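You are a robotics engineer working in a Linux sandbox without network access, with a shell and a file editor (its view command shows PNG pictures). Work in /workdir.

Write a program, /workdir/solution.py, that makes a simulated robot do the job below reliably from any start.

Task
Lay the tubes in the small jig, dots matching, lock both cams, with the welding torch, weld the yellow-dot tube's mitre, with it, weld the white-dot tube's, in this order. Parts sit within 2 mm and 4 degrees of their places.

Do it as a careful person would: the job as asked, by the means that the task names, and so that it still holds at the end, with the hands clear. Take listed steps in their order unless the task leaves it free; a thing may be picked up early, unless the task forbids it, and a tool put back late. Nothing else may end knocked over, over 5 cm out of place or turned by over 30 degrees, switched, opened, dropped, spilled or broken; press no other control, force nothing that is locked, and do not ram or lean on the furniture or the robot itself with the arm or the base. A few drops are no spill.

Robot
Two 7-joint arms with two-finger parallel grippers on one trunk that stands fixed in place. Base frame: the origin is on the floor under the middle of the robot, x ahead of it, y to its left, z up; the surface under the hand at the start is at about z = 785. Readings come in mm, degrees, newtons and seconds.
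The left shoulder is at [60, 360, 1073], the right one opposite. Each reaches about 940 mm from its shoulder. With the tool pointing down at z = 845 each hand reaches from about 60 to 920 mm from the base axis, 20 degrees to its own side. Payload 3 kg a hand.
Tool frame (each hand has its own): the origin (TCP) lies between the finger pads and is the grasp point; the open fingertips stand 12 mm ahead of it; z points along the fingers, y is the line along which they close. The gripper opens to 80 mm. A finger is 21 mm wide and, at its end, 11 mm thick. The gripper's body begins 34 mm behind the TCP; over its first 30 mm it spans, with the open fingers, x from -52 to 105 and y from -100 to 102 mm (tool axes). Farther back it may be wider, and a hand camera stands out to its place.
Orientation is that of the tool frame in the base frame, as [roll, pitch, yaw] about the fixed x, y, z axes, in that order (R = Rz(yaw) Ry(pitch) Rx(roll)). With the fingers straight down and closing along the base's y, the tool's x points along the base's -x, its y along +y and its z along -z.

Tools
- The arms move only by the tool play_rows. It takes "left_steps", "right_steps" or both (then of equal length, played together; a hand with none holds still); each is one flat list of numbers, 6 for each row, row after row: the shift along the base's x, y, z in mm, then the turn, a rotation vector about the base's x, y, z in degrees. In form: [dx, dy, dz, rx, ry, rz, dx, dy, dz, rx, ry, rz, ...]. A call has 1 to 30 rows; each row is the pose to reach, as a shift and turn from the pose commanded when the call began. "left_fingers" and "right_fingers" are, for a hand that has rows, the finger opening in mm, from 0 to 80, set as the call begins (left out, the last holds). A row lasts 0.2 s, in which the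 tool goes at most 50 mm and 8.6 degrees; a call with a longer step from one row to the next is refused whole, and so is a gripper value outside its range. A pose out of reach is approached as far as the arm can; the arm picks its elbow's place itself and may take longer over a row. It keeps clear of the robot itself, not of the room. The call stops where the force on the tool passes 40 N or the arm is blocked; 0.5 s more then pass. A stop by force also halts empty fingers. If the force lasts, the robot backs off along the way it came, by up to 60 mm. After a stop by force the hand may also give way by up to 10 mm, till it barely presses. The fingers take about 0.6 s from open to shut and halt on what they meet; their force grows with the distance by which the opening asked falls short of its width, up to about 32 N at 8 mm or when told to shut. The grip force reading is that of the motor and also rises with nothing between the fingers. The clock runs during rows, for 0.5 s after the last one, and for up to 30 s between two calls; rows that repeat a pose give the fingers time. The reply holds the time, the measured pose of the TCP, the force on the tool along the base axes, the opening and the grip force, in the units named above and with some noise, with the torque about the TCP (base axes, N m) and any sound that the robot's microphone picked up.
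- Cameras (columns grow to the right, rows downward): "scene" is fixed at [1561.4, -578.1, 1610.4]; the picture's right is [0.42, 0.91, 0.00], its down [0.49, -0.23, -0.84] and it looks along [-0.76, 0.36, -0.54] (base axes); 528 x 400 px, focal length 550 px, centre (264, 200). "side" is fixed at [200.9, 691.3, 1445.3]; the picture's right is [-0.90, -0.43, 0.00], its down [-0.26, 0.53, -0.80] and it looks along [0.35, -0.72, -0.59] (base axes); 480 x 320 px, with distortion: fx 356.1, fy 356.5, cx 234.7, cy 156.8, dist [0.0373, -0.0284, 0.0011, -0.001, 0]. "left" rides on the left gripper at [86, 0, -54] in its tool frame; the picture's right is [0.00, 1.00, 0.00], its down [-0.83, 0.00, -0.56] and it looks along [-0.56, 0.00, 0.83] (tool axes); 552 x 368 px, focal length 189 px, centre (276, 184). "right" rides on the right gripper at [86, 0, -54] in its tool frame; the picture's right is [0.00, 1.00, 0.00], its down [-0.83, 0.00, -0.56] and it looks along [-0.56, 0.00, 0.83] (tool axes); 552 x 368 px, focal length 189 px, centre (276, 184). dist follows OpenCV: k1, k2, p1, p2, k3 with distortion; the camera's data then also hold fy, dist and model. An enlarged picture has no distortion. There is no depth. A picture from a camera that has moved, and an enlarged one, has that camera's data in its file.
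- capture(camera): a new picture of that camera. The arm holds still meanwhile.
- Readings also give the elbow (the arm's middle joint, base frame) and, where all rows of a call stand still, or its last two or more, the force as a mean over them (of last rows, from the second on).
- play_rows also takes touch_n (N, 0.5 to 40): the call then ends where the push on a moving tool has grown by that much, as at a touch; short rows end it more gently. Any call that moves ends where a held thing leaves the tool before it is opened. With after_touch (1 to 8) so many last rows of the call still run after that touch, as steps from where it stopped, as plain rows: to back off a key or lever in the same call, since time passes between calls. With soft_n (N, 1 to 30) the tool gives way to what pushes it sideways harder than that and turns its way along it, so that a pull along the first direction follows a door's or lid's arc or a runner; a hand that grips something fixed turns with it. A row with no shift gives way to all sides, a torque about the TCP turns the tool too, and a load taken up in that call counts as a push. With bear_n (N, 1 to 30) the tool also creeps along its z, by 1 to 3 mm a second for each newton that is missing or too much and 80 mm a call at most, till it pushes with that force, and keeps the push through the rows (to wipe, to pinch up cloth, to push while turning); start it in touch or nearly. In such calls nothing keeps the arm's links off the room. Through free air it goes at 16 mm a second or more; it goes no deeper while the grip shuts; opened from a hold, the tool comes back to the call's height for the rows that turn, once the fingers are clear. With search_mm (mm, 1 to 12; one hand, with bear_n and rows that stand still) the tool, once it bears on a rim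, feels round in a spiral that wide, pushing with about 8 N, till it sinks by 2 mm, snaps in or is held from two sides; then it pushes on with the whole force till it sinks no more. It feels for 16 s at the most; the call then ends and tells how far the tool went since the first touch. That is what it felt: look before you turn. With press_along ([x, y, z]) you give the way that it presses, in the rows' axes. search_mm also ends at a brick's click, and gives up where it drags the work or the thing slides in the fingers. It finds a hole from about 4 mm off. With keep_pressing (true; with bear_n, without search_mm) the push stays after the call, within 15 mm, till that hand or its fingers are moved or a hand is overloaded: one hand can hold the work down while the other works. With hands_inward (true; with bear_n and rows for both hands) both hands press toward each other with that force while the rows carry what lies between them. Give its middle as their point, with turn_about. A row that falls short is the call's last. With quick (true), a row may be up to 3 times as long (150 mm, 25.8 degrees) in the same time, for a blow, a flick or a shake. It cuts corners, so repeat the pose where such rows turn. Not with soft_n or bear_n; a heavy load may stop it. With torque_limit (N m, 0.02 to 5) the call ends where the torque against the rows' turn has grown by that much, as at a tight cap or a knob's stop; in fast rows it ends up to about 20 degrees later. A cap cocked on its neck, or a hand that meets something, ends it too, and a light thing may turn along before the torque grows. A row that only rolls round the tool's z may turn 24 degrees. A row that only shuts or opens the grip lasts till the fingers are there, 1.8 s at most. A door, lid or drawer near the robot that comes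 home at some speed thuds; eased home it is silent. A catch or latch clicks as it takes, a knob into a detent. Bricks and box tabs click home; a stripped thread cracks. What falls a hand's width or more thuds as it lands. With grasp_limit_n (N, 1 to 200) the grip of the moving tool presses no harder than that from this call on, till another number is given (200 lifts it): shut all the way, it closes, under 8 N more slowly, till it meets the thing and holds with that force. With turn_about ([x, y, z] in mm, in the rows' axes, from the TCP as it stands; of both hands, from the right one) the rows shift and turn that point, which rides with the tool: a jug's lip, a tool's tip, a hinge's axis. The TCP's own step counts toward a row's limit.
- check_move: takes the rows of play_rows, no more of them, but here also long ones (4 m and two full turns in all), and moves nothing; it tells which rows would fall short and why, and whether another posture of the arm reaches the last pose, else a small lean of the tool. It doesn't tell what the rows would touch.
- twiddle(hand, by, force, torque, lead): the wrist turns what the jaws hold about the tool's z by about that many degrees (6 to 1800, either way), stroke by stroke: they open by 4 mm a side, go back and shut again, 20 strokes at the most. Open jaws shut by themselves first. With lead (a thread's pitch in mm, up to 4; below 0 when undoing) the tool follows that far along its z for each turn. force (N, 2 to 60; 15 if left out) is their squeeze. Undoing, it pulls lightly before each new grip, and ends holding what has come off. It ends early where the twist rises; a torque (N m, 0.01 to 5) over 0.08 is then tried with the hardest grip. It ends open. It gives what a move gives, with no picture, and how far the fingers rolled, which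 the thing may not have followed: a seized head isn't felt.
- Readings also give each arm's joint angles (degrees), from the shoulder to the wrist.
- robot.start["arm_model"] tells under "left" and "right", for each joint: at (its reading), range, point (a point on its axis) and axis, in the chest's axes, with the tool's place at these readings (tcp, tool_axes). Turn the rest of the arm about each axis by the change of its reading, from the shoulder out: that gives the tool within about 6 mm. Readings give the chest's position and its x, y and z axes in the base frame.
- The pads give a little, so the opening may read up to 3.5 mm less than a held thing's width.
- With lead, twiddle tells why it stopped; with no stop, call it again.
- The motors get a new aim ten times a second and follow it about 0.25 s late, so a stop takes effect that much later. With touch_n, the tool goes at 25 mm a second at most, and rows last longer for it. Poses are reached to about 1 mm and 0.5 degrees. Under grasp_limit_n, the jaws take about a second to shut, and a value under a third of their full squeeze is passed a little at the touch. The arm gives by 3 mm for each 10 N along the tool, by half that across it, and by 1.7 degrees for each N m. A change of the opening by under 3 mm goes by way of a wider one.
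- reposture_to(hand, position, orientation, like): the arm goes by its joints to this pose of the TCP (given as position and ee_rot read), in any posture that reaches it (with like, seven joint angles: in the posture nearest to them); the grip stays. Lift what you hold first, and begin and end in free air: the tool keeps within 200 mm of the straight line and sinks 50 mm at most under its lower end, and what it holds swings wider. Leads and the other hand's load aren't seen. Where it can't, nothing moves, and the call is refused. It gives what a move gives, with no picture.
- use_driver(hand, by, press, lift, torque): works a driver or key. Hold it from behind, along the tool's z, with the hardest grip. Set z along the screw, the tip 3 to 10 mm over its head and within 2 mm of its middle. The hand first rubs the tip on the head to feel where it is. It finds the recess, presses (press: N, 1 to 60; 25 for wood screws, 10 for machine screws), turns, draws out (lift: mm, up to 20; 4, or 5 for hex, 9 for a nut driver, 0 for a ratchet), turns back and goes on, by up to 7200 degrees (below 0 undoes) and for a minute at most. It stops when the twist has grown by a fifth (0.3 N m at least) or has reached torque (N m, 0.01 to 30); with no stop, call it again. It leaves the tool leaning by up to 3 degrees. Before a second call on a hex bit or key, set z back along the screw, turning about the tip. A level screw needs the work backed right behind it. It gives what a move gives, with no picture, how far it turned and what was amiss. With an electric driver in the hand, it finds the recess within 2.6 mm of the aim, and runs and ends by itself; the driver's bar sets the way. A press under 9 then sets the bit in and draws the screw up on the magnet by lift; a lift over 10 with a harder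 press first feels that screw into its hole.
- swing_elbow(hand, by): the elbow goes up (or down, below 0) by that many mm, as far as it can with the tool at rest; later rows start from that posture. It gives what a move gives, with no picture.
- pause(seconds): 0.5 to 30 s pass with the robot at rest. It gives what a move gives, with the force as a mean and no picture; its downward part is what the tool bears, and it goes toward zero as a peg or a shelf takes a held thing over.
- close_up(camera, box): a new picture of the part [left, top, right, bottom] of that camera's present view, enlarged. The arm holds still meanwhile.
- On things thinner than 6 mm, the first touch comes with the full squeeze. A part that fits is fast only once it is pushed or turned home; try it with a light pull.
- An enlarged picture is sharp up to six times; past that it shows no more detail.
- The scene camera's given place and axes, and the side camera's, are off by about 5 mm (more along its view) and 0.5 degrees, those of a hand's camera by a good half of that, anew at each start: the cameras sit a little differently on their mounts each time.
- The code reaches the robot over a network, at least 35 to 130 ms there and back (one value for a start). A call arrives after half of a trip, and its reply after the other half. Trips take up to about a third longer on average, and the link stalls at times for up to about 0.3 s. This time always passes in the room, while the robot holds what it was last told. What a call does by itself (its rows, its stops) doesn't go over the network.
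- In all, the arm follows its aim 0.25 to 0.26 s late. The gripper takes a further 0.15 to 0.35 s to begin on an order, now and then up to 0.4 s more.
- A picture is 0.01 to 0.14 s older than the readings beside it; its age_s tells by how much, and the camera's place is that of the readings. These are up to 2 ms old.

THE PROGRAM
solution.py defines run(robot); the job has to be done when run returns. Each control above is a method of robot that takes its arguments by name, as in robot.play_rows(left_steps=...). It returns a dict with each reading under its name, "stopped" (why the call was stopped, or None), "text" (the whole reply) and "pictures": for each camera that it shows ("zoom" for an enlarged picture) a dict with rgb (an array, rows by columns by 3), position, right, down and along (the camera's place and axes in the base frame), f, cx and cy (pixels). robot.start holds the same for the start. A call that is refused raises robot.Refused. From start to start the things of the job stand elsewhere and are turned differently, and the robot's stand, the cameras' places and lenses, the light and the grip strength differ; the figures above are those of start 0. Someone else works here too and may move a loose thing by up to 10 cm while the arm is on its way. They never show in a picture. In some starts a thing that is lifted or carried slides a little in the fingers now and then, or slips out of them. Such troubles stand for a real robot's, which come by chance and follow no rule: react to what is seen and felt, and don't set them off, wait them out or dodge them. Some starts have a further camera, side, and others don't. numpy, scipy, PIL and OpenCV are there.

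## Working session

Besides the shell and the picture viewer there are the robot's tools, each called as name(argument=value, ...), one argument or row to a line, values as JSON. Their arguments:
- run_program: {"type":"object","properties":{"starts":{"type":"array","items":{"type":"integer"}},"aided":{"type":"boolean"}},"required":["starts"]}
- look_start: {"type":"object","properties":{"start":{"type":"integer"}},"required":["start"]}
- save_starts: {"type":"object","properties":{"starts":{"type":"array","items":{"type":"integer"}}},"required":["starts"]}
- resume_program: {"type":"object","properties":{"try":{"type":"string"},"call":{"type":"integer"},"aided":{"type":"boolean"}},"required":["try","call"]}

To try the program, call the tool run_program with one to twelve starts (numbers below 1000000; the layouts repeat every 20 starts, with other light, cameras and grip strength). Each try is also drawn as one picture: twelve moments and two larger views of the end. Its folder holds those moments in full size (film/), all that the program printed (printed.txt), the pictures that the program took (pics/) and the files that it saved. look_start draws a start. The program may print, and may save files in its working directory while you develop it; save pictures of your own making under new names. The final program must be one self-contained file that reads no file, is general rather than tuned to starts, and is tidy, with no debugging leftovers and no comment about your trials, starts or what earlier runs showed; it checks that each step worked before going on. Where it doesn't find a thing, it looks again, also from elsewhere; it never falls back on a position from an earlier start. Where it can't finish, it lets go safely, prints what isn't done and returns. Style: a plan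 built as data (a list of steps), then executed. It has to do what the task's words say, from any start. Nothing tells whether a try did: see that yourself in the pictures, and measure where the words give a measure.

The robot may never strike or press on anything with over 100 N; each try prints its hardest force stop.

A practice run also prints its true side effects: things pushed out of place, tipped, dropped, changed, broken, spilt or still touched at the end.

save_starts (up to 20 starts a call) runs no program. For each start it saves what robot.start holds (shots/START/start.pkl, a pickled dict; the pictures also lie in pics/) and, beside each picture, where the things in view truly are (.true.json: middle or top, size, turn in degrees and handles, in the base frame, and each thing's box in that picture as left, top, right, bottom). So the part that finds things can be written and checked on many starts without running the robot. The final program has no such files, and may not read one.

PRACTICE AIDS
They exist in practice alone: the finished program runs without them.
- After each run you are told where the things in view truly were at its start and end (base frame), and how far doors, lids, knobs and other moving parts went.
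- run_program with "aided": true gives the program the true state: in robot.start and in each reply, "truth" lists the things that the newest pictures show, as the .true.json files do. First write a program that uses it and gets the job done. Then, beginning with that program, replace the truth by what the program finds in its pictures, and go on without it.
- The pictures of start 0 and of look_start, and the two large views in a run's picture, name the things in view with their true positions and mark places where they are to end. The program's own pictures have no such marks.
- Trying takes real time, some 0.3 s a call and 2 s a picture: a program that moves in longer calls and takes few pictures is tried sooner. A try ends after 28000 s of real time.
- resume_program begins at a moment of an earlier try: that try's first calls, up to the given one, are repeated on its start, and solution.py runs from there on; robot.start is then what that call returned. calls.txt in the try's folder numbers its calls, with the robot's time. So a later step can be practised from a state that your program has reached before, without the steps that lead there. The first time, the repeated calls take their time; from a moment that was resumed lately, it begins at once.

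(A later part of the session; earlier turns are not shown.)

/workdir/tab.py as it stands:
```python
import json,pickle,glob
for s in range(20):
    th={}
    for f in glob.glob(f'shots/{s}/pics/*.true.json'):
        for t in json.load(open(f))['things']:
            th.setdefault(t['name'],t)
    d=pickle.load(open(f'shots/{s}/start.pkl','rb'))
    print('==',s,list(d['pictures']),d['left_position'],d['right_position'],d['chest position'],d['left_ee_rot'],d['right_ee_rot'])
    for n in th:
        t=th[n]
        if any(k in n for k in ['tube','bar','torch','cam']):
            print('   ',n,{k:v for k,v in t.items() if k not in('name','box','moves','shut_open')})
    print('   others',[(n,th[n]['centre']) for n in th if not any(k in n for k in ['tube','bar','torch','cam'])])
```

View /workdir/v/m_scene0.png

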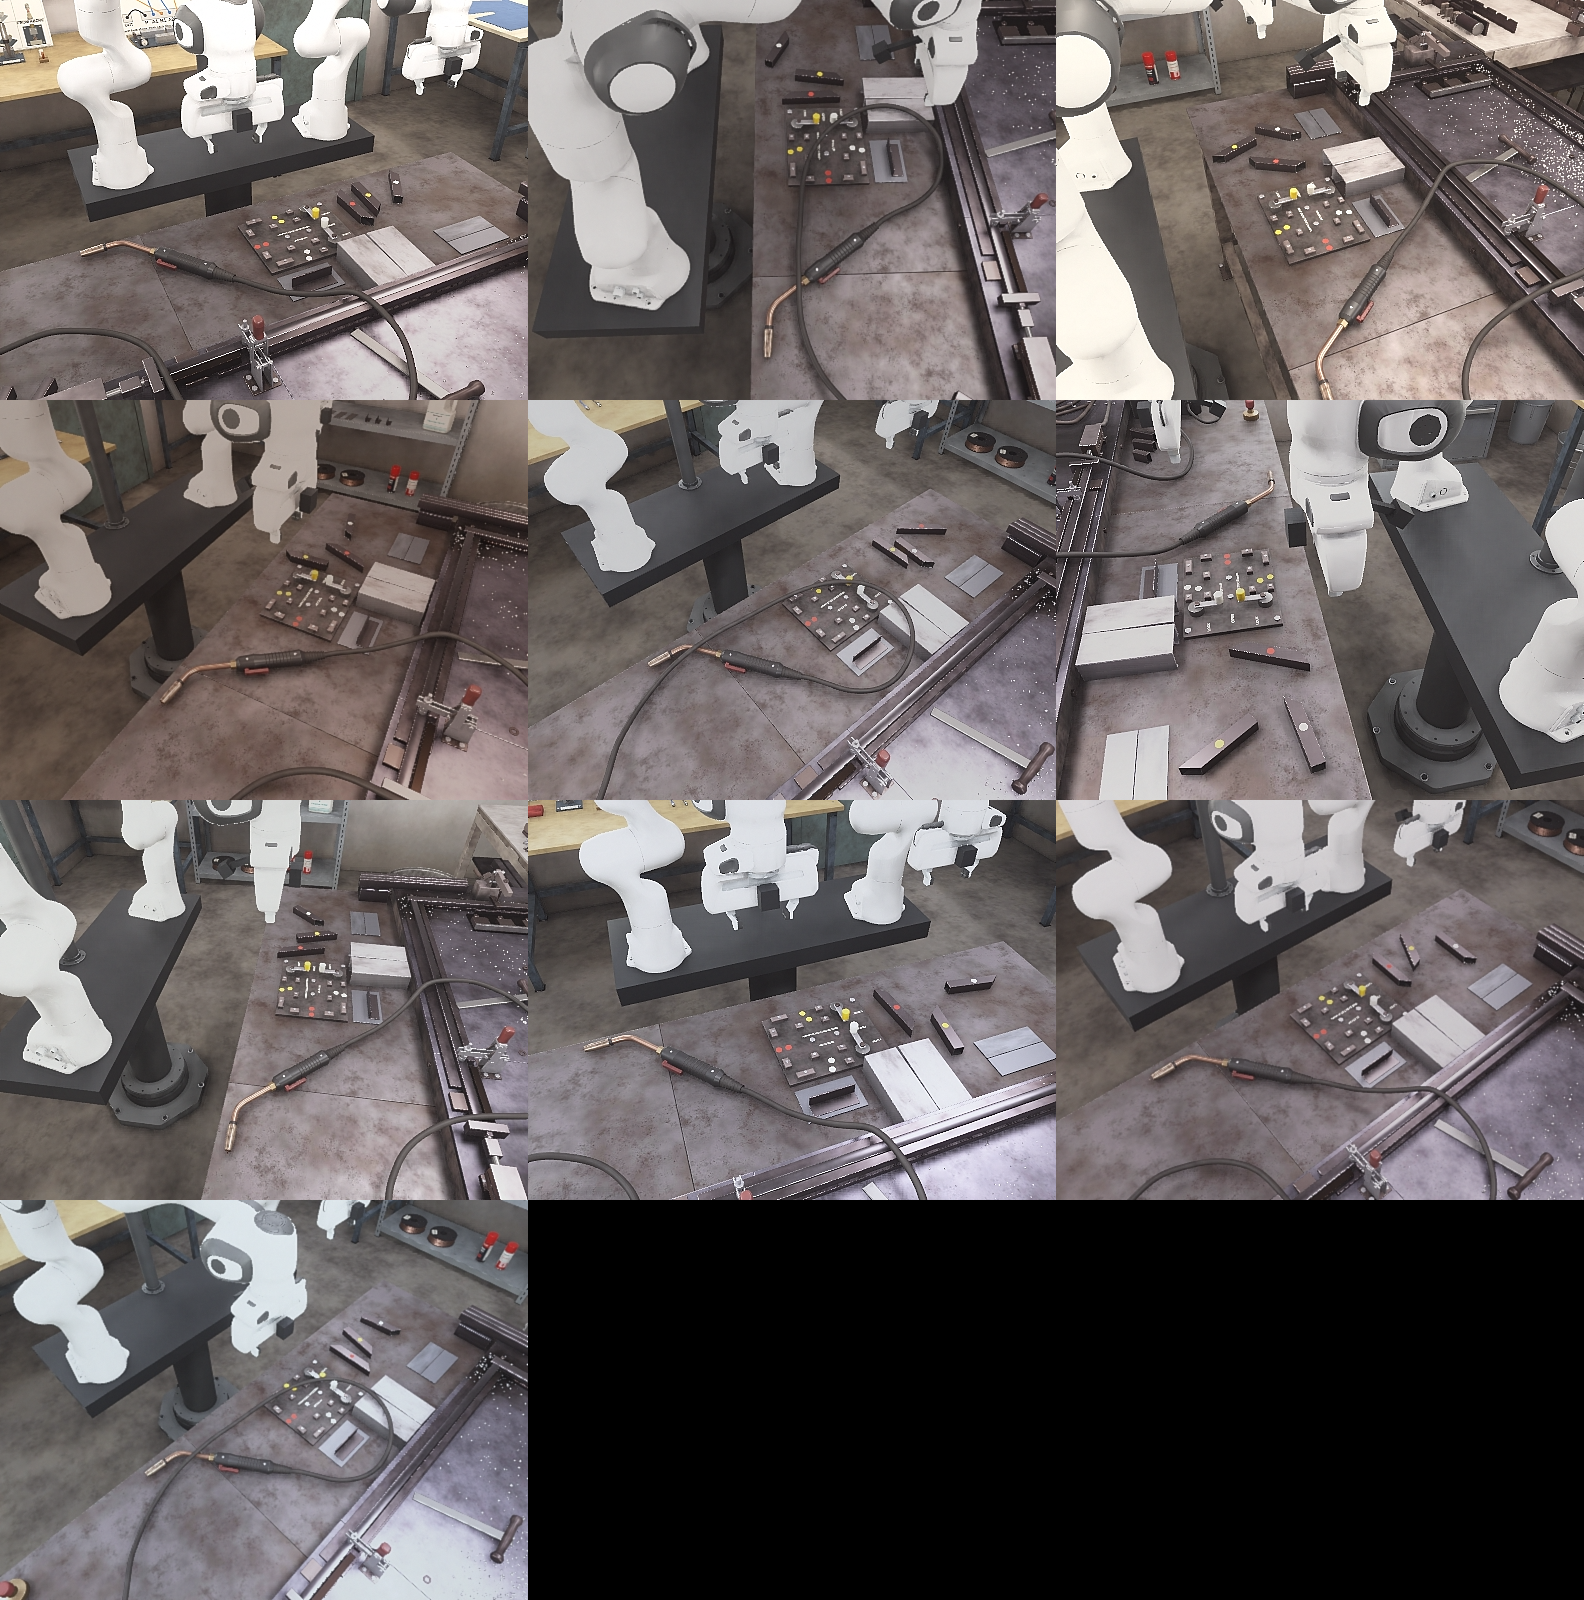

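```bash
cd /workdir; python3 tab.py | grep -E "==|yellow cam|tube|bar|welding" | tail -48| sed -e "s/'size.*'yaw/yaw/; s/'tilt.*//; s/'handles.*'pivot/pivot/" | cut -c1-200
```

```text
    yellow-dot tube {'centre': [481.0, 287.0, 797.0], yaw': 97.0, 
    white-dot tube {'centre': [598.0, 303.0, 797.0], yaw': 53.0, 
    welding torch {'centre': [492.0, -375.0, 801.0], yaw': -3.0, 
    yellow cam lever {'centre': [460.0, 10.0, 811.0], pivot': [448.0, 10.0, 796.0], 'now': 90.0}
== 13 ['scene', 'right', 'left', 'side'] [378.2, 360.6, 1074.2] [664.7, -66.9, 1137.2] [-0.0, -0.1, 1073.2] [-180.0, 0.0, -180.0] [180.0, 0.0, -180.0]
    mitred bar {'centre': [474.0, 243.0, 797.0], yaw': -85.0, 
    yellow-dot tube {'centre': [541.0, 296.0, 797.0], yaw': 5.0, 
    white-dot tube {'centre': [489.0, 378.0, 797.0], yaw': 31.0, 
    welding torch {'centre': [533.0, -293.0, 801.0], yaw': -1.0, 
    yellow cam lever {'centre': [510.0, 110.0, 811.0], pivot': [498.0, 110.0, 796.0], 'now': 90.0}
== 14 ['scene', 'right', 'left', 'side'] [582.0, 297.2, 1087.6] [495.5, -218.2, 1104.8] [0.1, -0.0, 1072.9] [180.0, 0.0, 180.0] [180.0, 0.0, 180.0]
    mitred bar {'centre': [558.0, 69.0, 797.0], yaw': 96.0, 
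    yellow-dot tube {'centre': [629.0, 191.0, 797.0], yaw': -116.0, 
    white-dot tube {'centre': [541.0, 309.0, 797.0], yaw': -99.0, 
    welding torch {'centre': [531.0, -463.0, 802.0], yaw': 2.0, 
    yellow cam lever {'centre': [510.0, -40.0, 811.0], pivot': [498.0, -40.0, 796.0], 'now': 90.0}
    square tube {'centre': [914.0, 462.0, 865.0], yaw': 0.0, 
== 15 ['scene', 'right', 'left', 'side'] [542.1, 402.0, 1105.5] [533.2, -132.1, 1138.7] [0.0, -0.3, 1073.0] [-180.0, 0.0, -180.0] [180.0, 0.0, -180.0]
    mitred bar {'centre': [541.0, 216.0, 797.0], yaw': 117.0, 
    yellow-dot tube {'centre': [632.0, 310.0, 797.0], yaw': -172.0, 
    white-dot tube {'centre': [550.0, 415.0, 797.0], yaw': -38.0, 
    welding torch {'centre': [585.0, -348.0, 801.0], yaw': 2.0, 
    yellow cam lever {'centre': [560.0, 60.0, 811.0], pivot': [548.0, 60.0, 796.0], 'now': 90.0}
== 16 ['scene', 'right', 'left', 'side'] [467.0, 422.5, 1106.3] [541.2, -16.5, 1150.2] [-0.0, 0.1, 1073.0] [-180.0, 0.0, 180.0] [180.0, 0.0, -180.0]
    mitred bar {'centre': [537.0, 234.0, 797.0], yaw': -93.0, 
    yellow-dot tube {'centre': [494.0, 314.0, 797.0], yaw': 22.0, 
    white-dot tube {'centre': [516.0, 455.0, 797.0], yaw': 25.0, 
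    welding torch {'centre': [531.0, -260.0, 802.0], yaw': -2.0, 
    yellow cam lever {'centre': [510.0, 110.0, 811.0], pivot': [498.0, 110.0, 796.0], 'now': 90.0}
== 17 ['scene', 'right', 'left', 'side'] [627.1, 252.1, 1108.8] [581.1, -204.4, 1118.7] [-0.1, -0.1, 1073.1] [180.0, 0.0, 180.0] [180.0, 0.0, -180.0]
    mitred bar {'centre': [505.0, 98.0, 797.0], yaw': -82.0, 
    yellow-dot tube {'centre': [491.0, 266.0, 797.0], yaw': 175.0, 
    white-dot tube {'centre': [581.0, 184.0, 797.0], yaw': -165.0, 
    welding torch {'centre': [487.0, -435.0, 801.0], yaw': -1.0, 
    yellow cam lever {'centre': [460.0, -40.0, 811.0], pivot': [448.0, -40.0, 796.0], 'now': 90.0}
    square tube {'centre': [864.0, 462.0, 865.0], yaw': 0.0, 
== 18 ['scene', 'right', 'left', 'side'] [454.4, 344.6, 1088.4] [630.4, -108.8, 1084.1] [-0.1, -0.2, 1073.1] [-180.0, 0.0, 180.0] [-180.0, 0.0, -180.0]
    mitred bar {'centre': [538.0, 238.0, 797.0], yaw': -99.0, 
    yellow-dot tube {'centre': [559.0, 307.0, 797.0], yaw': 4.0, 
    white-dot tube {'centre': [510.0, 414.0, 797.0], yaw': 170.0, 
    welding torch {'centre': [539.0, -290.0, 802.0], yaw': -2.0, 
    yellow cam lever {'centre': [510.0, 110.0, 811.0], pivot': [498.0, 110.0, 796.0], 'now': 90.0}
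== 19 ['scene', 'right', 'left', 'side'] [437.4, 357.4, 1166.6] [561.1, -99.6, 1126.2] [-0.1, -0.0, 1073.1] [180.0, 0.0, -180.0] [180.0, 0.0, 180.0]
    mitred bar {'centre': [626.0, 255.0, 797.0], yaw': -91.0, 
    yellow-dot tube {'centre': [621.0, 503.0, 797.0], yaw': 16.0, 
    white-dot tube {'centre': [631.0, 336.0, 797.0], yaw': -8.0, 
    welding torch {'centre': [586.0, -300.0, 801.0], yaw': -2.0, 
    yellow cam lever {'centre': [560.0, 110.0, 811.0], pivot': [548.0, 110.0, 796.0], 'now': 90.0}
```

View /workdir/v/m_scene1.png

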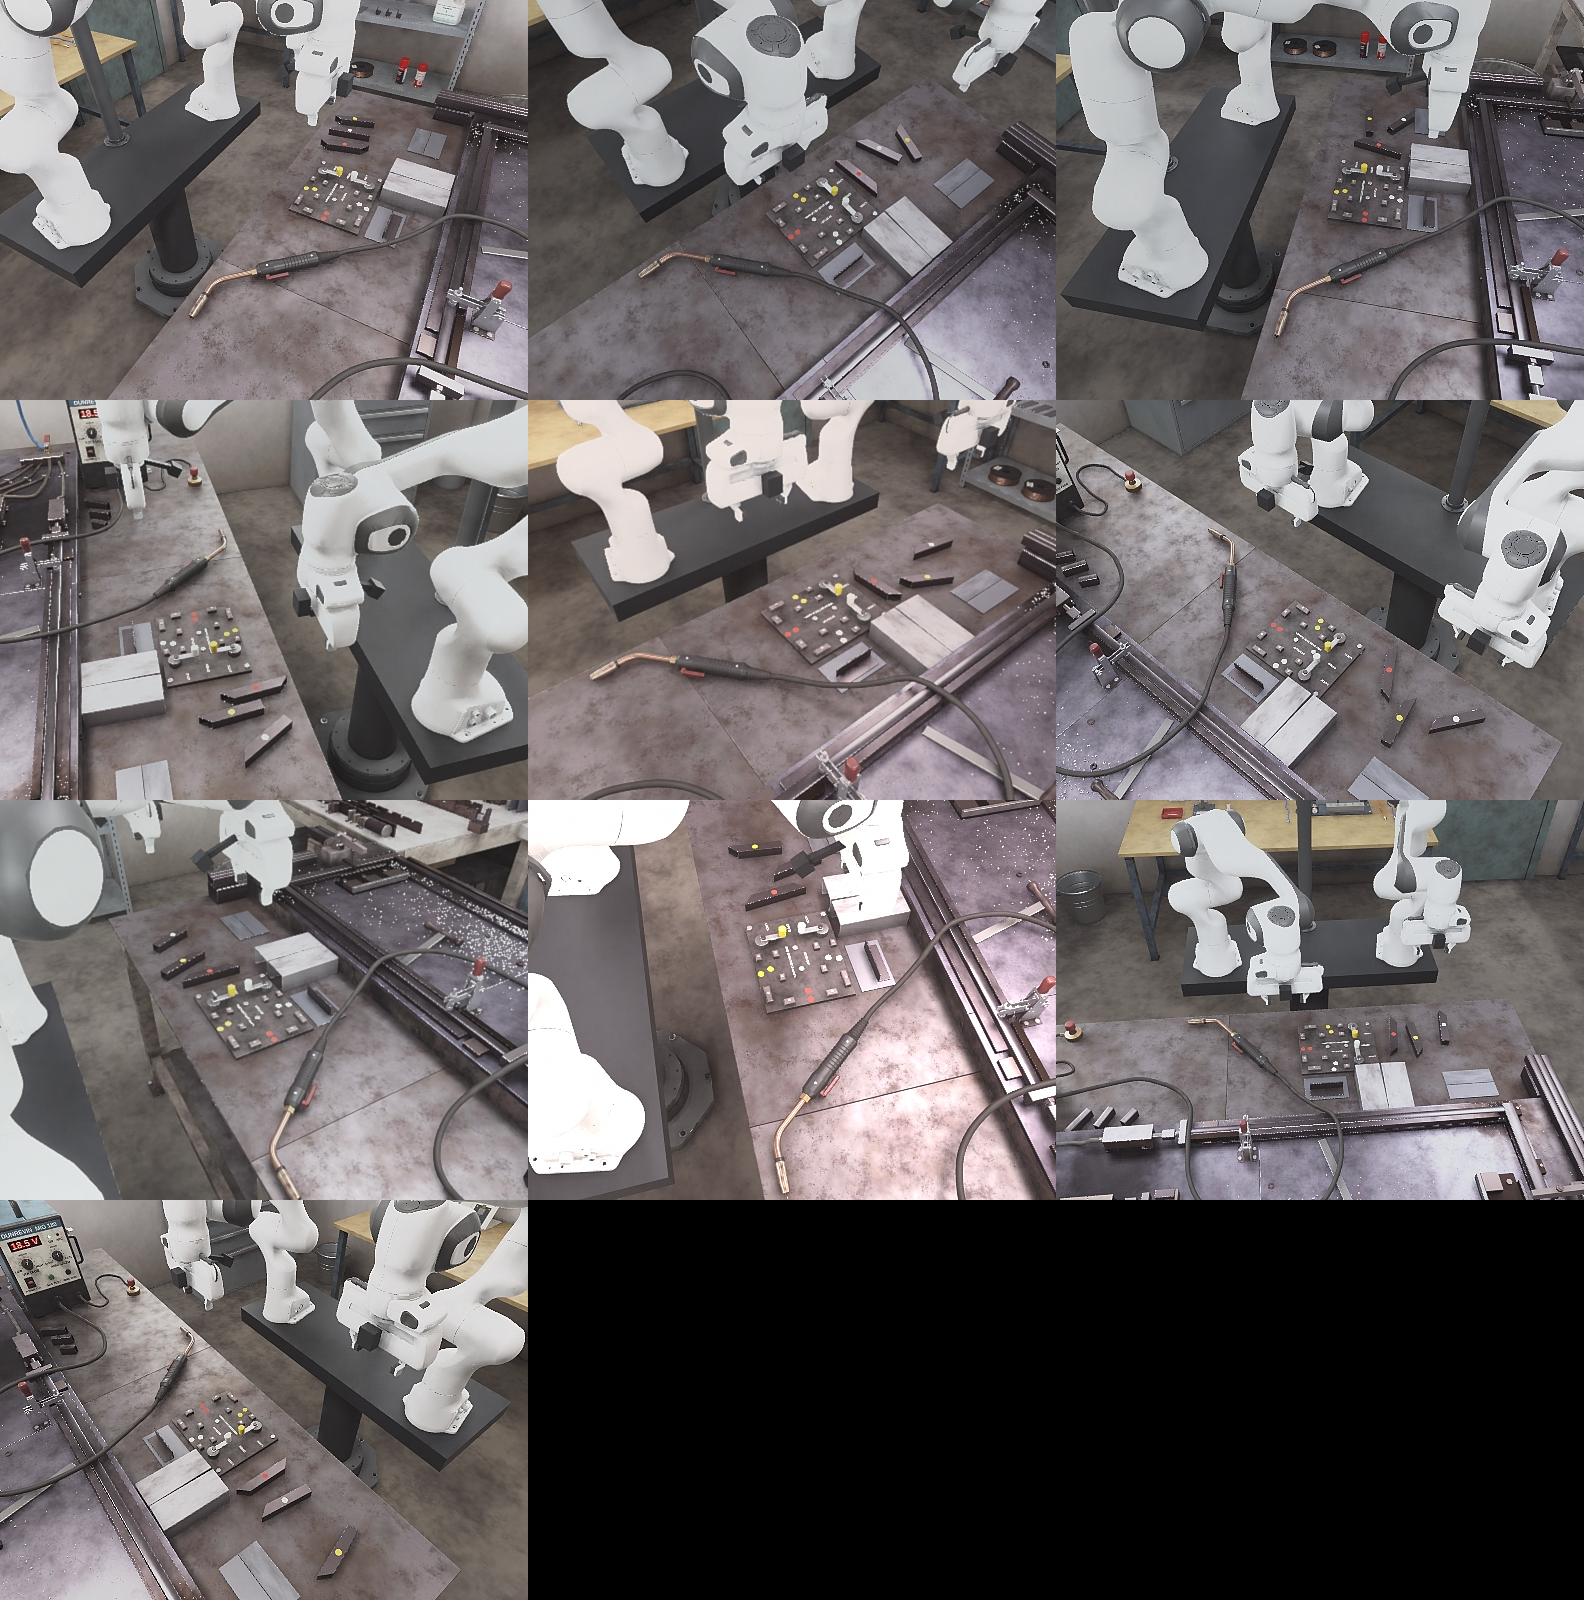

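```bash
cd /workdir; cat > lib0.py <<'E'
import numpy as np, pickle
from scipy.spatial.transform import Rotation as Rot
from PIL import Image
DOWN=np.array([[-1.,0,0],[0,1,0],[0,0,-1]])
def Rz(a): return Rot.from_euler('z',a,degrees=True).as_matrix()
def Ry(a): return Rot.from_euler('y',a,degrees=True).as_matrix()
def Rx(a): return Rot.from_euler('x',a,degrees=True).as_matrix()
class B:
    def __init__(s,robot):
        s.r=robot; s.last=robot.start; s.n=0
        s.p={h:np.array(robot.start[h+'_position'],float) for h in('left','right')}
        s.R={h:Rot.from_euler('xyz',robot.start[h+'_ee_rot'],degrees=True).as_matrix() for h in('left','right')}
    def sync(s,h):
        s.p[h]=np.array(s.last[h+'_position'],float); s.R[h]=Rot.from_euler('xyz',s.last[h+'_ee_rot'],degrees=True).as_matrix()
    def go(s,h,p=None,R=None,fing=None,v=45,w=8,hold=0,**kw):
        p=s.p[h] if p is None else np.array(p,float); R=s.R[h] if R is None else R
        d=p-s.p[h]; rv=Rot.from_matrix(R@s.R[h].T).as_rotvec(degrees=True)
        n=max(1,int(np.ceil(max(np.linalg.norm(d)/v,np.linalg.norm(rv)/w))))
        if n+hold>30:
            s.go(h,s.p[h]+d/2,Rot.from_rotvec(rv/2,degrees=True).as_matrix()@s.R[h],fing,v,w,0,**kw)
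            if s.last['stopped']: return s.last
            return s.go(h,p,R,fing,v,w,hold,**kw)
        rows=[np.r_[d,rv]*min(1,(i+1)/n) for i in range(n+hold)]
        a={h+'_steps':[float(x) for x in np.ravel(rows)]}
        if fing is not None: a[h+'_fingers']=fing
        s.last=s.r.play_rows(**a,**kw)
        s.p[h]=p; s.R[h]=R
        if s.last['stopped']:
            print('STOP',s.last['stopped']); s.sync(h)
        return s.last
    def snap(s,cam,name,box=None):
        r=s.r.capture(camera=cam) if box is None else s.r.close_up(camera=cam,box=box)
        P=r['pictures'][cam if box is None else 'zoom']
        pickle.dump({'pic':P,'truth':r.get('truth'),'text':r['text']},open(name+'.pkl','wb'))
        Image.fromarray(P['rgb']).save(name+'.png')
        return P
def truth(r):
    return {t['name']:t for t in r['truth']}
E
cat lib0.py > solution.py; cat >> solution.py <<'E'
def run(robot):
    b=B(robot); print(robot.start['truth'])
    T=truth(robot.start)
    c=(np.array(T['white cam lever']['pivot'])+T['yellow cam lever']['pivot'])/2
    j=np.array([c[0],c[1]-60,790])
    b.go('left',b.p['left']+[0,150,0])
    R=Ry(34)@DOWN
    cam=j+[0,0,200]
    r=b.go('right',cam-R@[86,0,-54],R)
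    print(r['text'],list(r['pictures']))
    b.snap('right','a0')
    b.snap('right','a1',[156,64,396,304])
    b.snap('right','a2',[156,64,276,184])
    b.snap('right','a3',[276,64,396,184])
    b.snap('right','a4',[156,184,276,304])
    b.snap('right','a5',[276,184,396,304])
    t=np.array(T['welding torch']['centre'])
    r=b.go('right',t+[0,0,220]-R@[86,0,-54],R)
    b.snap('right','t0')
    b.snap('right','t1',[126,34,426,334])
    b.snap('right','t2',[216,124,376,284])
    b.snap('right','t3',[126,64,286,224])
E
```

```text
(no output)
```

run_program(
  starts=[0],
  aided=true,
)

```text
start 0: the program ran to its end; ended at 8 s after 13 calls; force stops 0; side effects: none; picture: runs/002_start0/film.png
truly, at the start (base frame, mm): mitred bar middle [576.0, 131.0, 797.0], turned 91.0 degrees; yellow-dot tube middle [558.0, 191.0, 797.0], turned -5.0 degrees; white-dot tube middle [537.0, 298.0, 797.0], turned 149.0 degrees; welding torch middle [583.0, -399.0, 801.0], turned -1.0 degrees; torch trigger middle [593.0, -380.0, 801.0], turned to -0.0 degrees (shut 0.0, open 8.0); angle bracket middle [787.0, -100.0, 804.0], turned -90.0 degrees; butt joint plate middle [764.0, 340.0, 787.0], turned -90.0 degrees; fillet base plate middle [770.0, -100.0, 787.0], turned -90.0 degrees; white cam lever middle [670.0, 10.0, 811.0], turned to 90.0 degrees (shut 0.0, open 90.0); yellow cam lever middle [560.0, 10.0, 811.0], turned to 90.0 degrees (shut 0.0, open 90.0); butt joint plate middle [816.0, 340.0, 787.0], turned -90.0 degrees; near clamp arm middle [969.0, -331.0, 900.0], turned to 1.3 degrees (shut 0.0, open 85.0); near clamp handle middle [1001.0, -331.0, 950.0], turned to -0.0 degrees (shut 0.0, open 60.0); near frame rail middle [945.0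, -58.0, 869.0], turned -90.0 degrees; channel offcut middle [810.0, 29.0, 810.0], turned -90.0 degrees; torch cable middle [949.0, -390.0, 858.0]
truly, at the end (base frame, mm): mitred bar middle [576.0, 131.0, 797.0], turned 91.0 degrees; yellow-dot tube middle [558.0, 191.0, 797.0], turned -5.0 degrees; white-dot tube middle [537.0, 298.0, 797.0], turned 149.0 degrees; welding torch middle [583.0, -399.0, 801.0], turned -1.0 degrees; torch trigger middle [593.0, -380.0, 801.0], turned to -0.0 degrees (shut 0.0, open 8.0); gas nozzle middle [466.0, -520.0, 800.0], turned -1.0 degrees; torch cable middle [949.0, -390.0, 858.0]; first ram pusher middle [952.0, -516.0, 877.0], slid to 21.7 (shut 0.0, open 25.0); near clamp arm middle [969.0, -331.0, 900.0], turned to 1.3 degrees (shut 0.0, open 85.0); fillet base plate middle [770.0, -100.0, 787.0], turned -90.0 degrees; angle bracket middle [787.0, -100.0, 804.0], turned -90.0 degrees; tube offcut middle [838.0, -670.0, 800.0], turned -35.0 degrees; box section offcut middle [830.0, 542.0, 812.0], turned 0.0 degrees; near clamp handle middle [1001.0, -331.0, 950.0], turned to -0.0 degrees (shut 0.0, open 60.0); butt joint plate middle [764.0, 340.0, 787.0], turned -90.0 degrees; butt joint plate middle [816.0, 340.0, 787.0], turned -90.0 degrees
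truly, parts that move: torch trigger turns from 0 (shut) to 8 (open) degrees: -0 at the start, -0 to -0 on the way, -0 at the end; white cam lever turns from 0 (shut) to 90 (open) degrees: 90 at the start, 90 to 90 on the way, 90 at the end; yellow cam lever turns from 0 (shut) to 90 (open) degrees: 90 at the start, 90 to 90 on the way, 90 at the end; near clamp arm turns from 0 (shut) to 85 (open) degrees: 1.3 at the start, 1.3 to 1.3 on the way, 1.3 at the end; near clamp handle turns from 0 (shut) to 60 (open) degrees: -0 at the start, -0 to -0 on the way, -0 at the end; first ram pusher slides from 0 (shut) to 25 (open) mm: 21.7 at the start, 21.7 to 21.7 on the way, 21.7 at the end
me': 'butt joint plate', 'centre': [764.0, 340.0, 787.0], 'size': [150.0, 50.0, 4.0], 'yaw': -90.0, 'tilt': 0, 'foot_top_z': [785.0, 789.0]}, {'name': 'fillet base plate', 'centre': [770.0, -100.0, 787.0], 'size': [130.0, 80.0, 4.0], 'yaw': -90.0, 'tilt': 0, 'foot_top_z': [785.0, 789.0]}, {'name': 'white cam lever', 'centre': [670.0, 10.0, 811.0], 'handles': [[638.0, 10.0, 830.0]], 'moves': 'turns', 'axis': [0.0, 0.0, 1.0], 'pivot': [683.0, 10.0, 796.0], 'now': 90.0, 'shut_open': [0.0, 90.0]}, {'name': 'yellow cam lever', 'centre': [560.0, 10.0, 811.0], 'handles': [[593.0, 10.0, 830.0]], 'moves': 'turns', 'axis': [0.0, 0.0, -1.0], 'pivot': [548.0, 10.0, 796.0], 'now': 90.0, 'shut_open': [0.0, 90.0]}, {'name': 'butt joint plate', 'centre': [816.0, 340.0, 787.0], 'size': [150.0, 50.0, 4.0], 'yaw': -90.0, 'tilt': 0, 'foot_top_z': [785.0, 789.0]}, {'name': 'near clamp arm', 'centre': [969.0, -331.0, 900.0], 'moves': 'turns', 'axis': [0.0, 1.0, 0.0], 'pivot': [1023.0, -331.0, 902.0], 'now': 1.3, 'shut_open': [0.0, 85.0]}, {'name': 'near clamp handle', 'centre': [1001.0, -331.0, 950.0], 'handles':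 [[1001.0, -331.0, 965.0]], 'moves': 'turns', 'axis': [0.0, 1.0, 0.0], 'pivot': [1001.0, -331.0, 890.0], 'now': -0.0, 'shut_open': [0.0, 60.0]}, {'name': 'near frame rail', 'centre': [945.0, -58.0, 869.0], 'size': [860.0, 20.0, 15.0], 'yaw': -90.0, 'tilt': 0, 'foot_top_z': [862.0, 877.0]}, {'name': 'channel offcut', 'centre': [810.0, 29.0, 810.0], 'size': [74.0, 170.0, 50.0], 'yaw': -90.0, 'tilt': 0, 'foot_top_z': [785.0, 835.0]}, {'name': 'torch cable', 'centre': [949.0, -390.0, 858.0], 'corners': [[1217.0, -261.0, 856.0], [974.0, -82.0, 887.0], [749.0, -702.0, 849.0], [775.0, -922.0, 840.0]], 'top_z': 888.0}]
clock: 3.5
left_position: [584.6, 492.5, 1101.0]
left_ee_rot: [-180.0, 0.0, 180.0]
left_wrist_force: [0.2, -0.2, -0.4]
left_ft_torque: [-0.02, 0.03, 0.04]
left_finger_gap: 80.1
left_grip_force: 0.1
left_joint angles: [-5.1, -2.4, -9.0, 116.9, -0.4, 65.5, -13.9]
left_elbow: [126.4, 377.7, 1392.3]
right_position: [655.8, -48.3, 896.7]
right_ee_rot: [-179.7, -34.0, 179.7]
right_wrist_force: [0.5, -0.4, -0.9]
right_ft_torque: [-0.03, -0.02, 0.01]
right_finger_gap: 80.0
right_grip_force: 0.1
right_joint angles: [18.2, 58.9, 10.1, 51.6, 5.5, 100.9, 25.7]
right_elbow: [351.8, -247.9, 1165.3]
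right joints allow a turn about the tool's z of: [100.0, -250.0]
chest position: [0.2, 0.1, 1072.9]
chest axes: [[1.0, 0.0001, -0.0001], [-0.0001, 1.0, 0.0], [0.0001, 0.0, 1.0]] []
```

```bash
cd /workdir; ls -R runs | head -70; python3 -c "
from PIL import Image
import glob
for f in sorted(glob.glob('runs/002_start0/*.png')): print(f,Image.open(f).size)"
```

```text
runs:
002_start0

runs/002_start0:
a0.pkl
a0.png
a1.pkl
a1.png
a2.pkl
a2.png
a3.pkl
a3.png
a4.pkl
a4.png
a5.pkl
a5.png
calls.txt
film
film.png
pics
printed.txt
solution.py
t0.pkl
t0.png
t1.pkl
t1.png
t2.pkl
t2.png
t3.pkl
t3.png

runs/002_start0/film:
00_0s.png
01_0s.png
02_0s.png
03_7s.png
04_7s.png
05_7s.png
06_7s.png
07_7s.png
08_7s.png
09_8s.png
10_8s.png
11_8s.png

runs/002_start0/pics:
000_left.json
000_left.png
000_right.json
000_right.png
000_scene.json
000_scene.png
000_side.json
000_side.png
003_right.json
003_right.png
004_zoom.json
004_zoom.png
005_zoom.json
005_zoom.png
006_zoom.json
006_zoom.png
007_zoom.json
007_zoom.png
008_zoom.json
008_zoom.png
011_right.json
011_right.png
012_zoom.json
012_zoom.png
runs/002_start0/a0.png (552, 368)
runs/002_start0/a1.png (552, 368)
runs/002_start0/a2.png (552, 368)
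runs/002_start0/a3.png (552, 368)
runs/002_start0/a4.png (552, 368)
runs/002_start0/a5.png (552, 368)
runs/002_start0/film.png (1280, 1000)
runs/002_start0/t0.png (552, 368)
runs/002_start0/t1.png (552, 368)
runs/002_start0/t2.png (552, 368)
runs/002_start0/t3.png (552, 368)
```

```bash
cd /workdir; cat > mont.py <<'E'
import sys
from PIL import Image
out=sys.argv[1]; cols=int(sys.argv[2]); sc=float(sys.argv[3]); fs=sys.argv[4:]
ims=[Image.open(f).convert('RGB') for f in fs]
ims=[im.resize((int(im.width*sc),int(im.height*sc)),Image.LANCZOS) for im in ims]
w=max(i.width for i in ims);h=max(i.height for i in ims)
M=Image.new('RGB',(w*cols,h*((len(ims)+cols-1)//cols)))
for i,im in enumerate(ims): M.paste(im,((i%cols)*w,(i//cols)*h))
M.save(out)
E
R=runs/002_start0; python3 mont.py v/a.png 2 1.4 $R/a[0-5].png; python3 mont.py v/b.png 2 1.4 $R/t[0-3].png; cat $R/pics/004_zoom.json $R/calls.txt
```

```text
{"position": [615.6, -47.5, 990.6], "right": [0.0034, 1.0, -0.0022], "down": [1.0, -0.0034, 0.0027], "along": [0.0027, -0.0022, -1.0], "f": 290.2, "cx": 276.0, "cy": 184.0, "age_s": 0.034}1 1.4 s play_rows
2 3.5 s play_rows
3 3.5 s capture
4 3.7 s close_up
5 3.9 s close_up
6 4.1 s close_up
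7 4.4 s close_up
8 4.6 s close_up
9 7.0 s play_rows
10 7.0 s capture
11 7.2 s close_up
12 7.5 s close_up
13 7.7 s close_up
```

View /workdir/v/a.png

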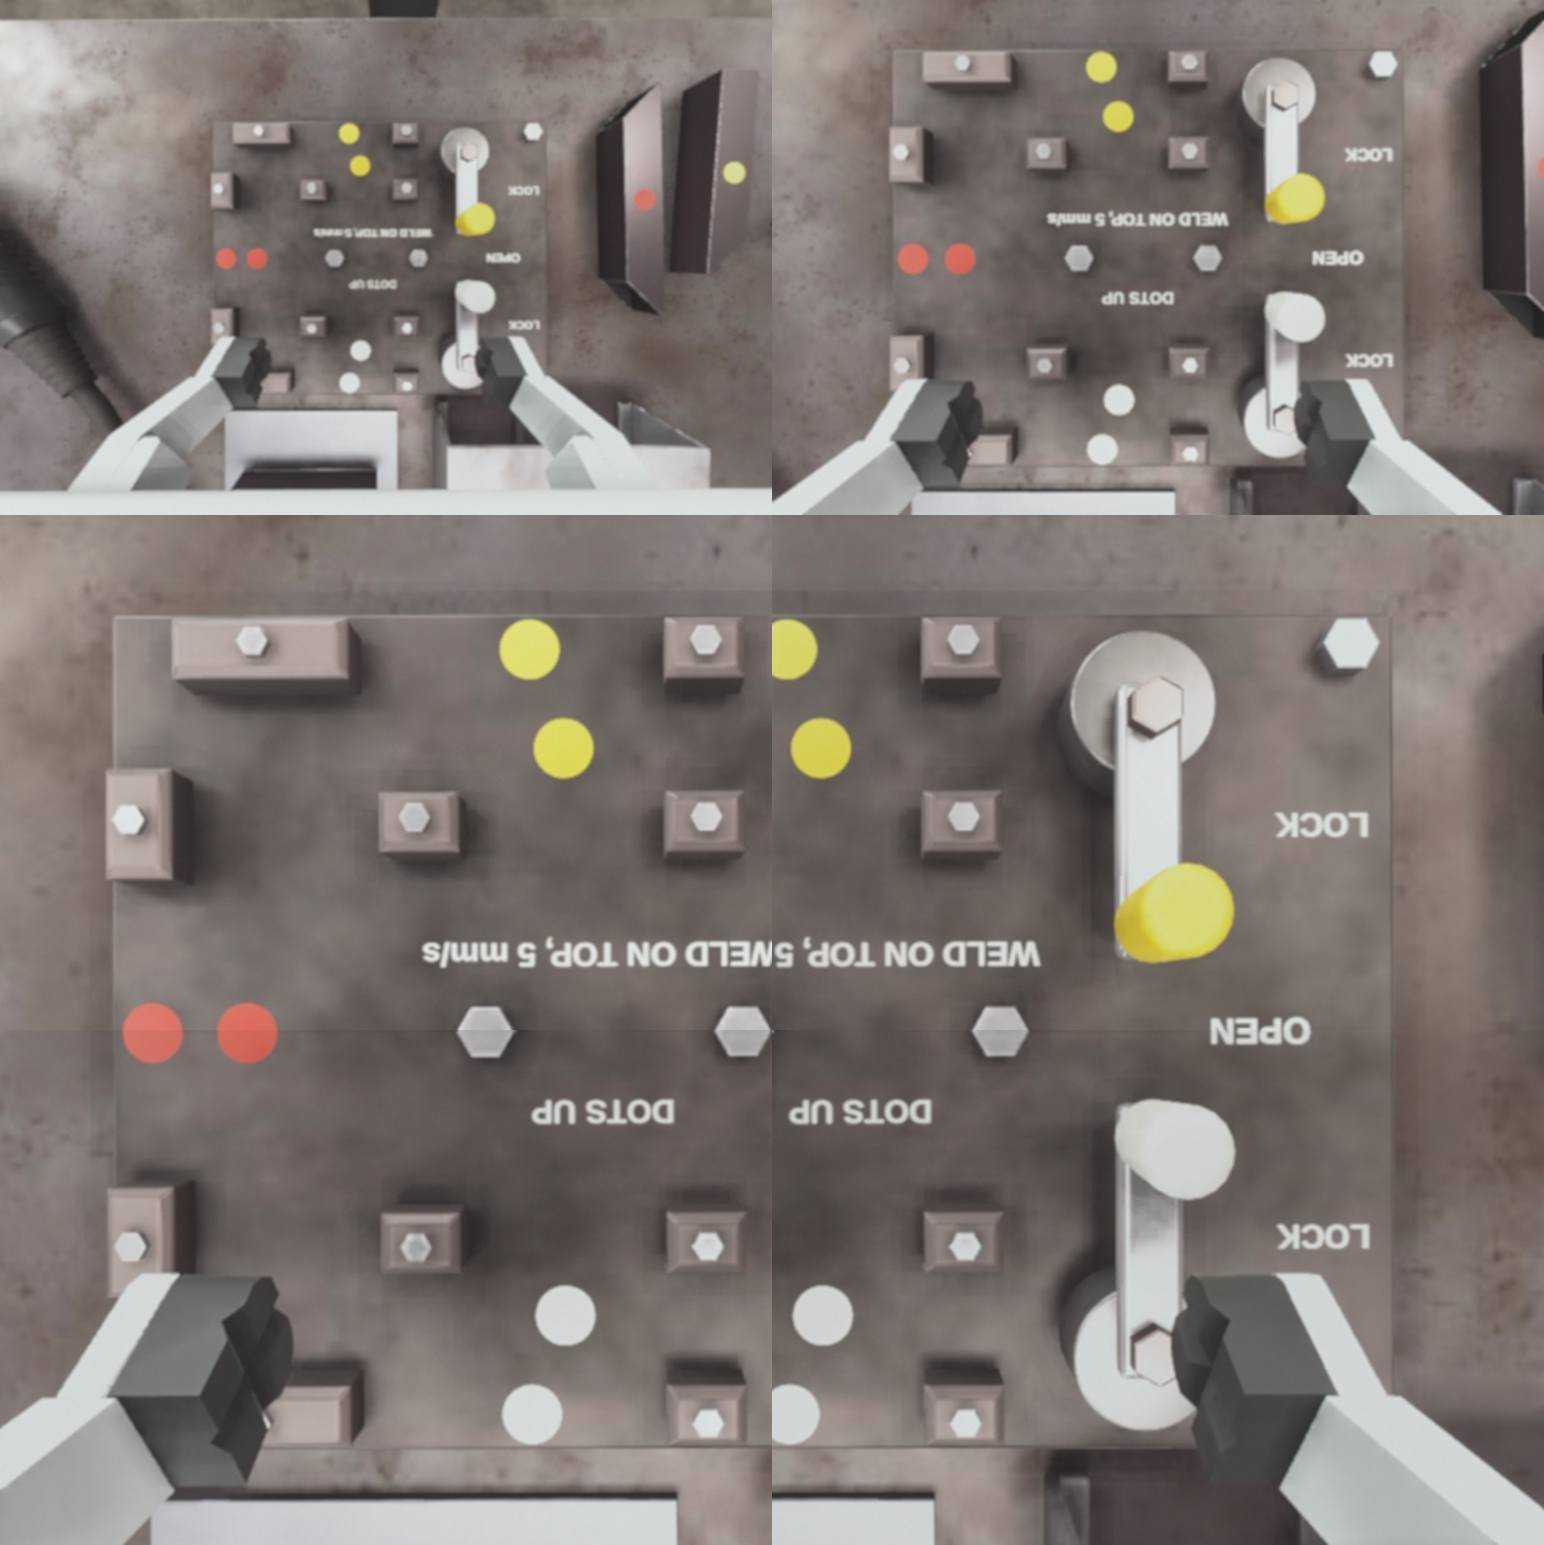

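View /workdir/v/b.png

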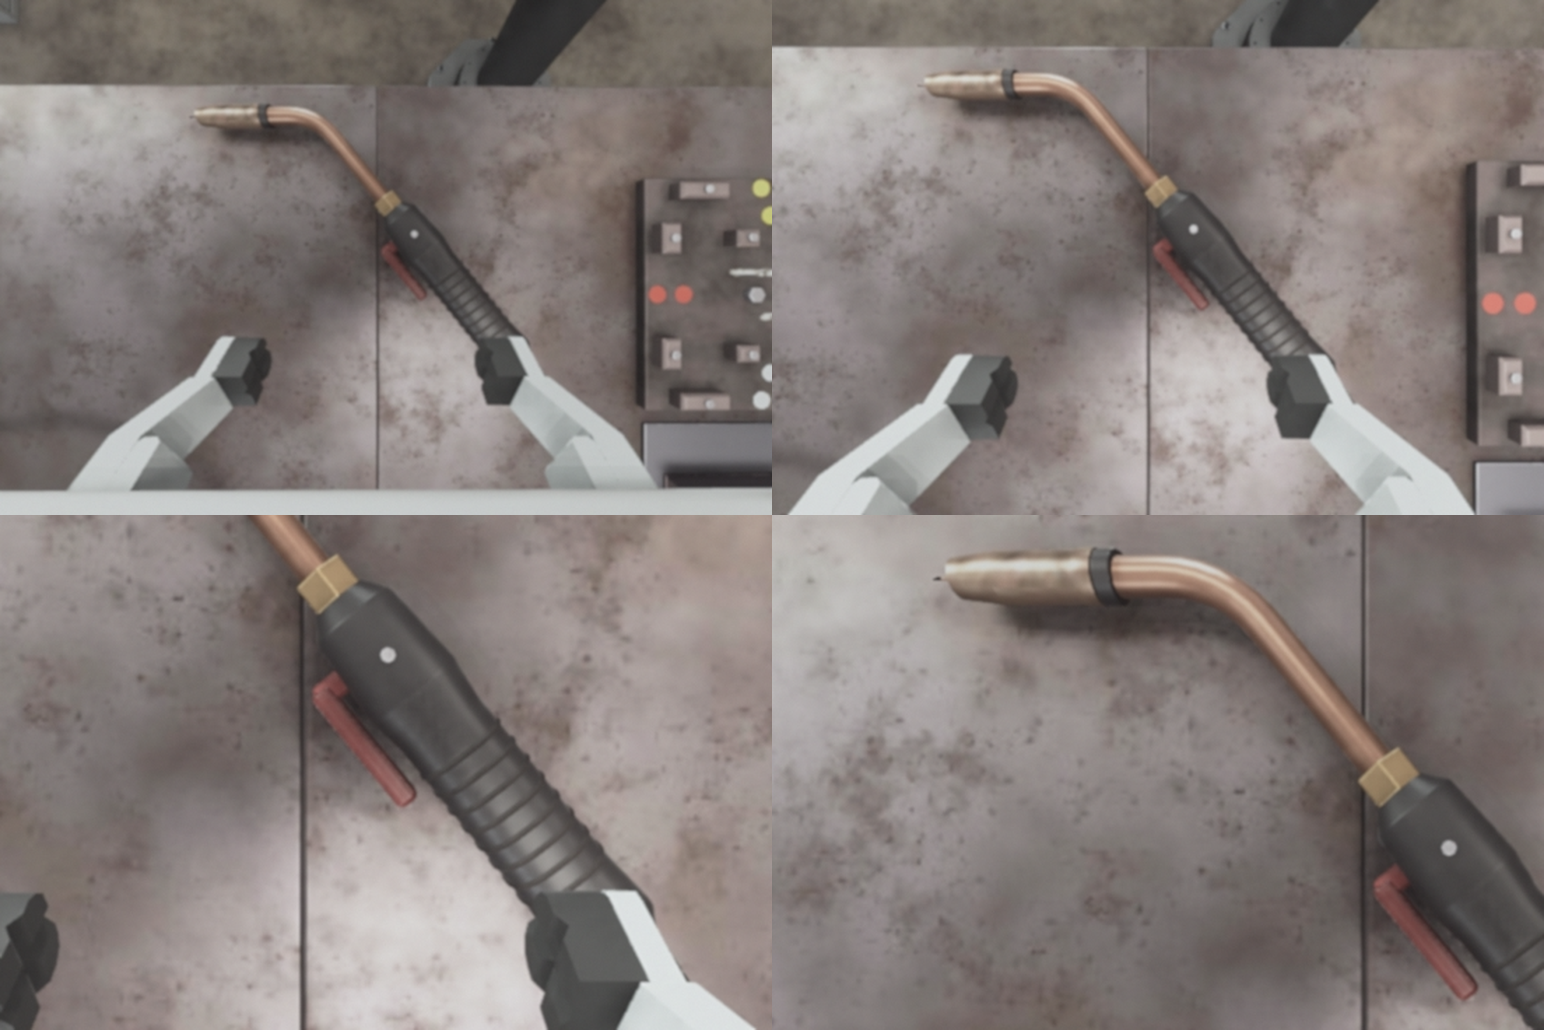

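View /workdir/runs/002_start0/film.png

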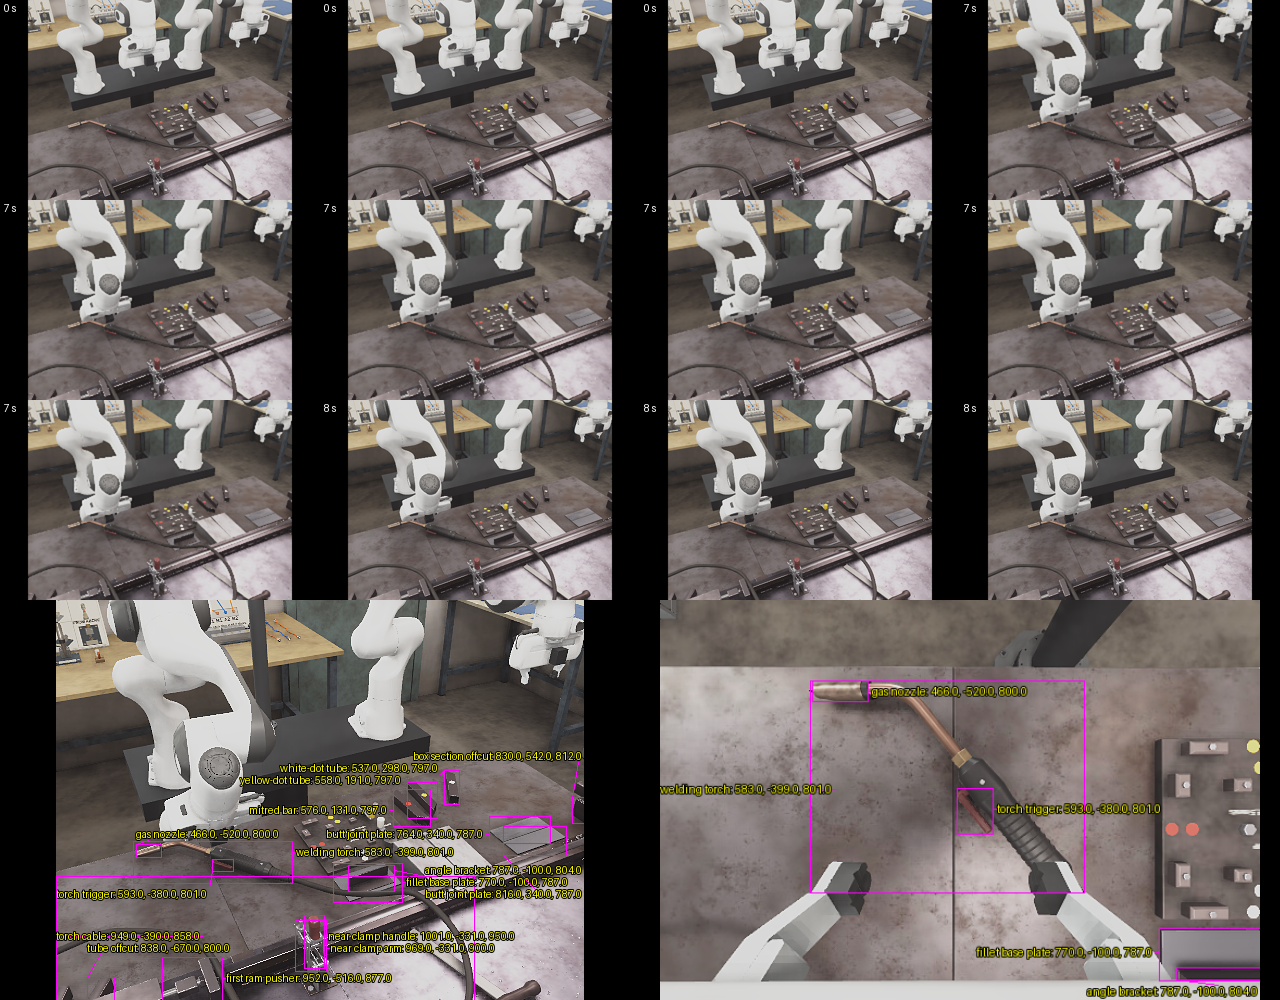

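```bash
cd /workdir; cat lib0.py > solution.py; cat >> solution.py <<'E'
def look(b,h,tgt,dist,yaw,tilt):
    R=Rz(yaw)@Ry(34-tilt)@DOWN
    along=R@np.array([-0.56,0,0.83]); along/=np.linalg.norm(along)
    cam=np.array(tgt)-along*dist
    r=b.go(h,cam-R@[86,0,-54],R,hold=1)
    print(h,yaw,tilt,r[h+'_position'],b.p[h],r[h+'_joint angles'])
def run(robot):
    b=B(robot)
    T=truth(robot.start)
    c=(np.array(T['white cam lever']['pivot'])+T['yellow cam lever']['pivot'])/2
    j=np.array([c[0],c[1]-60,795])
    b.go('left',b.p['left']+[0,150,0])
    k=0
    for yaw,tilt,d in [(0,0,250),(0,34,260),(-80,10,260),(-80,45,300),(0,20,260),(90,10,260),(90,45,300),(170,34,280)]:
        look(b,'right',j,d,yaw,tilt)
        b.snap('right',f'j{k}',[126,84,426,284])
        if k in(1,3,6):
            b.snap('right',f'j{k}a',[186,124,276,184]);b.snap('right',f'j{k}b',[276,124,366,184]);b.snap('right',f'j{k}c',[186,184,276,244]);b.snap('right',f'j{k}d',[276,184,366,244])
        k+=1
    look(b,'right',j,330,0,34)
    b.go('right',[600,-400,1100],DOWN)
    look(b,'right',[750,-950,900],450,-70,70)
    b.snap('right','w0'); b.snap('right','w1',[186,124,366,244])
    for n in ['mitred bar','yellow-dot tube','white-dot tube']:
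        look(b,'left',T[n]['centre'],220,0,20)
        b.snap('left','p'+n[0],[156,104,396,264])
E
```

```text
(no output)
```

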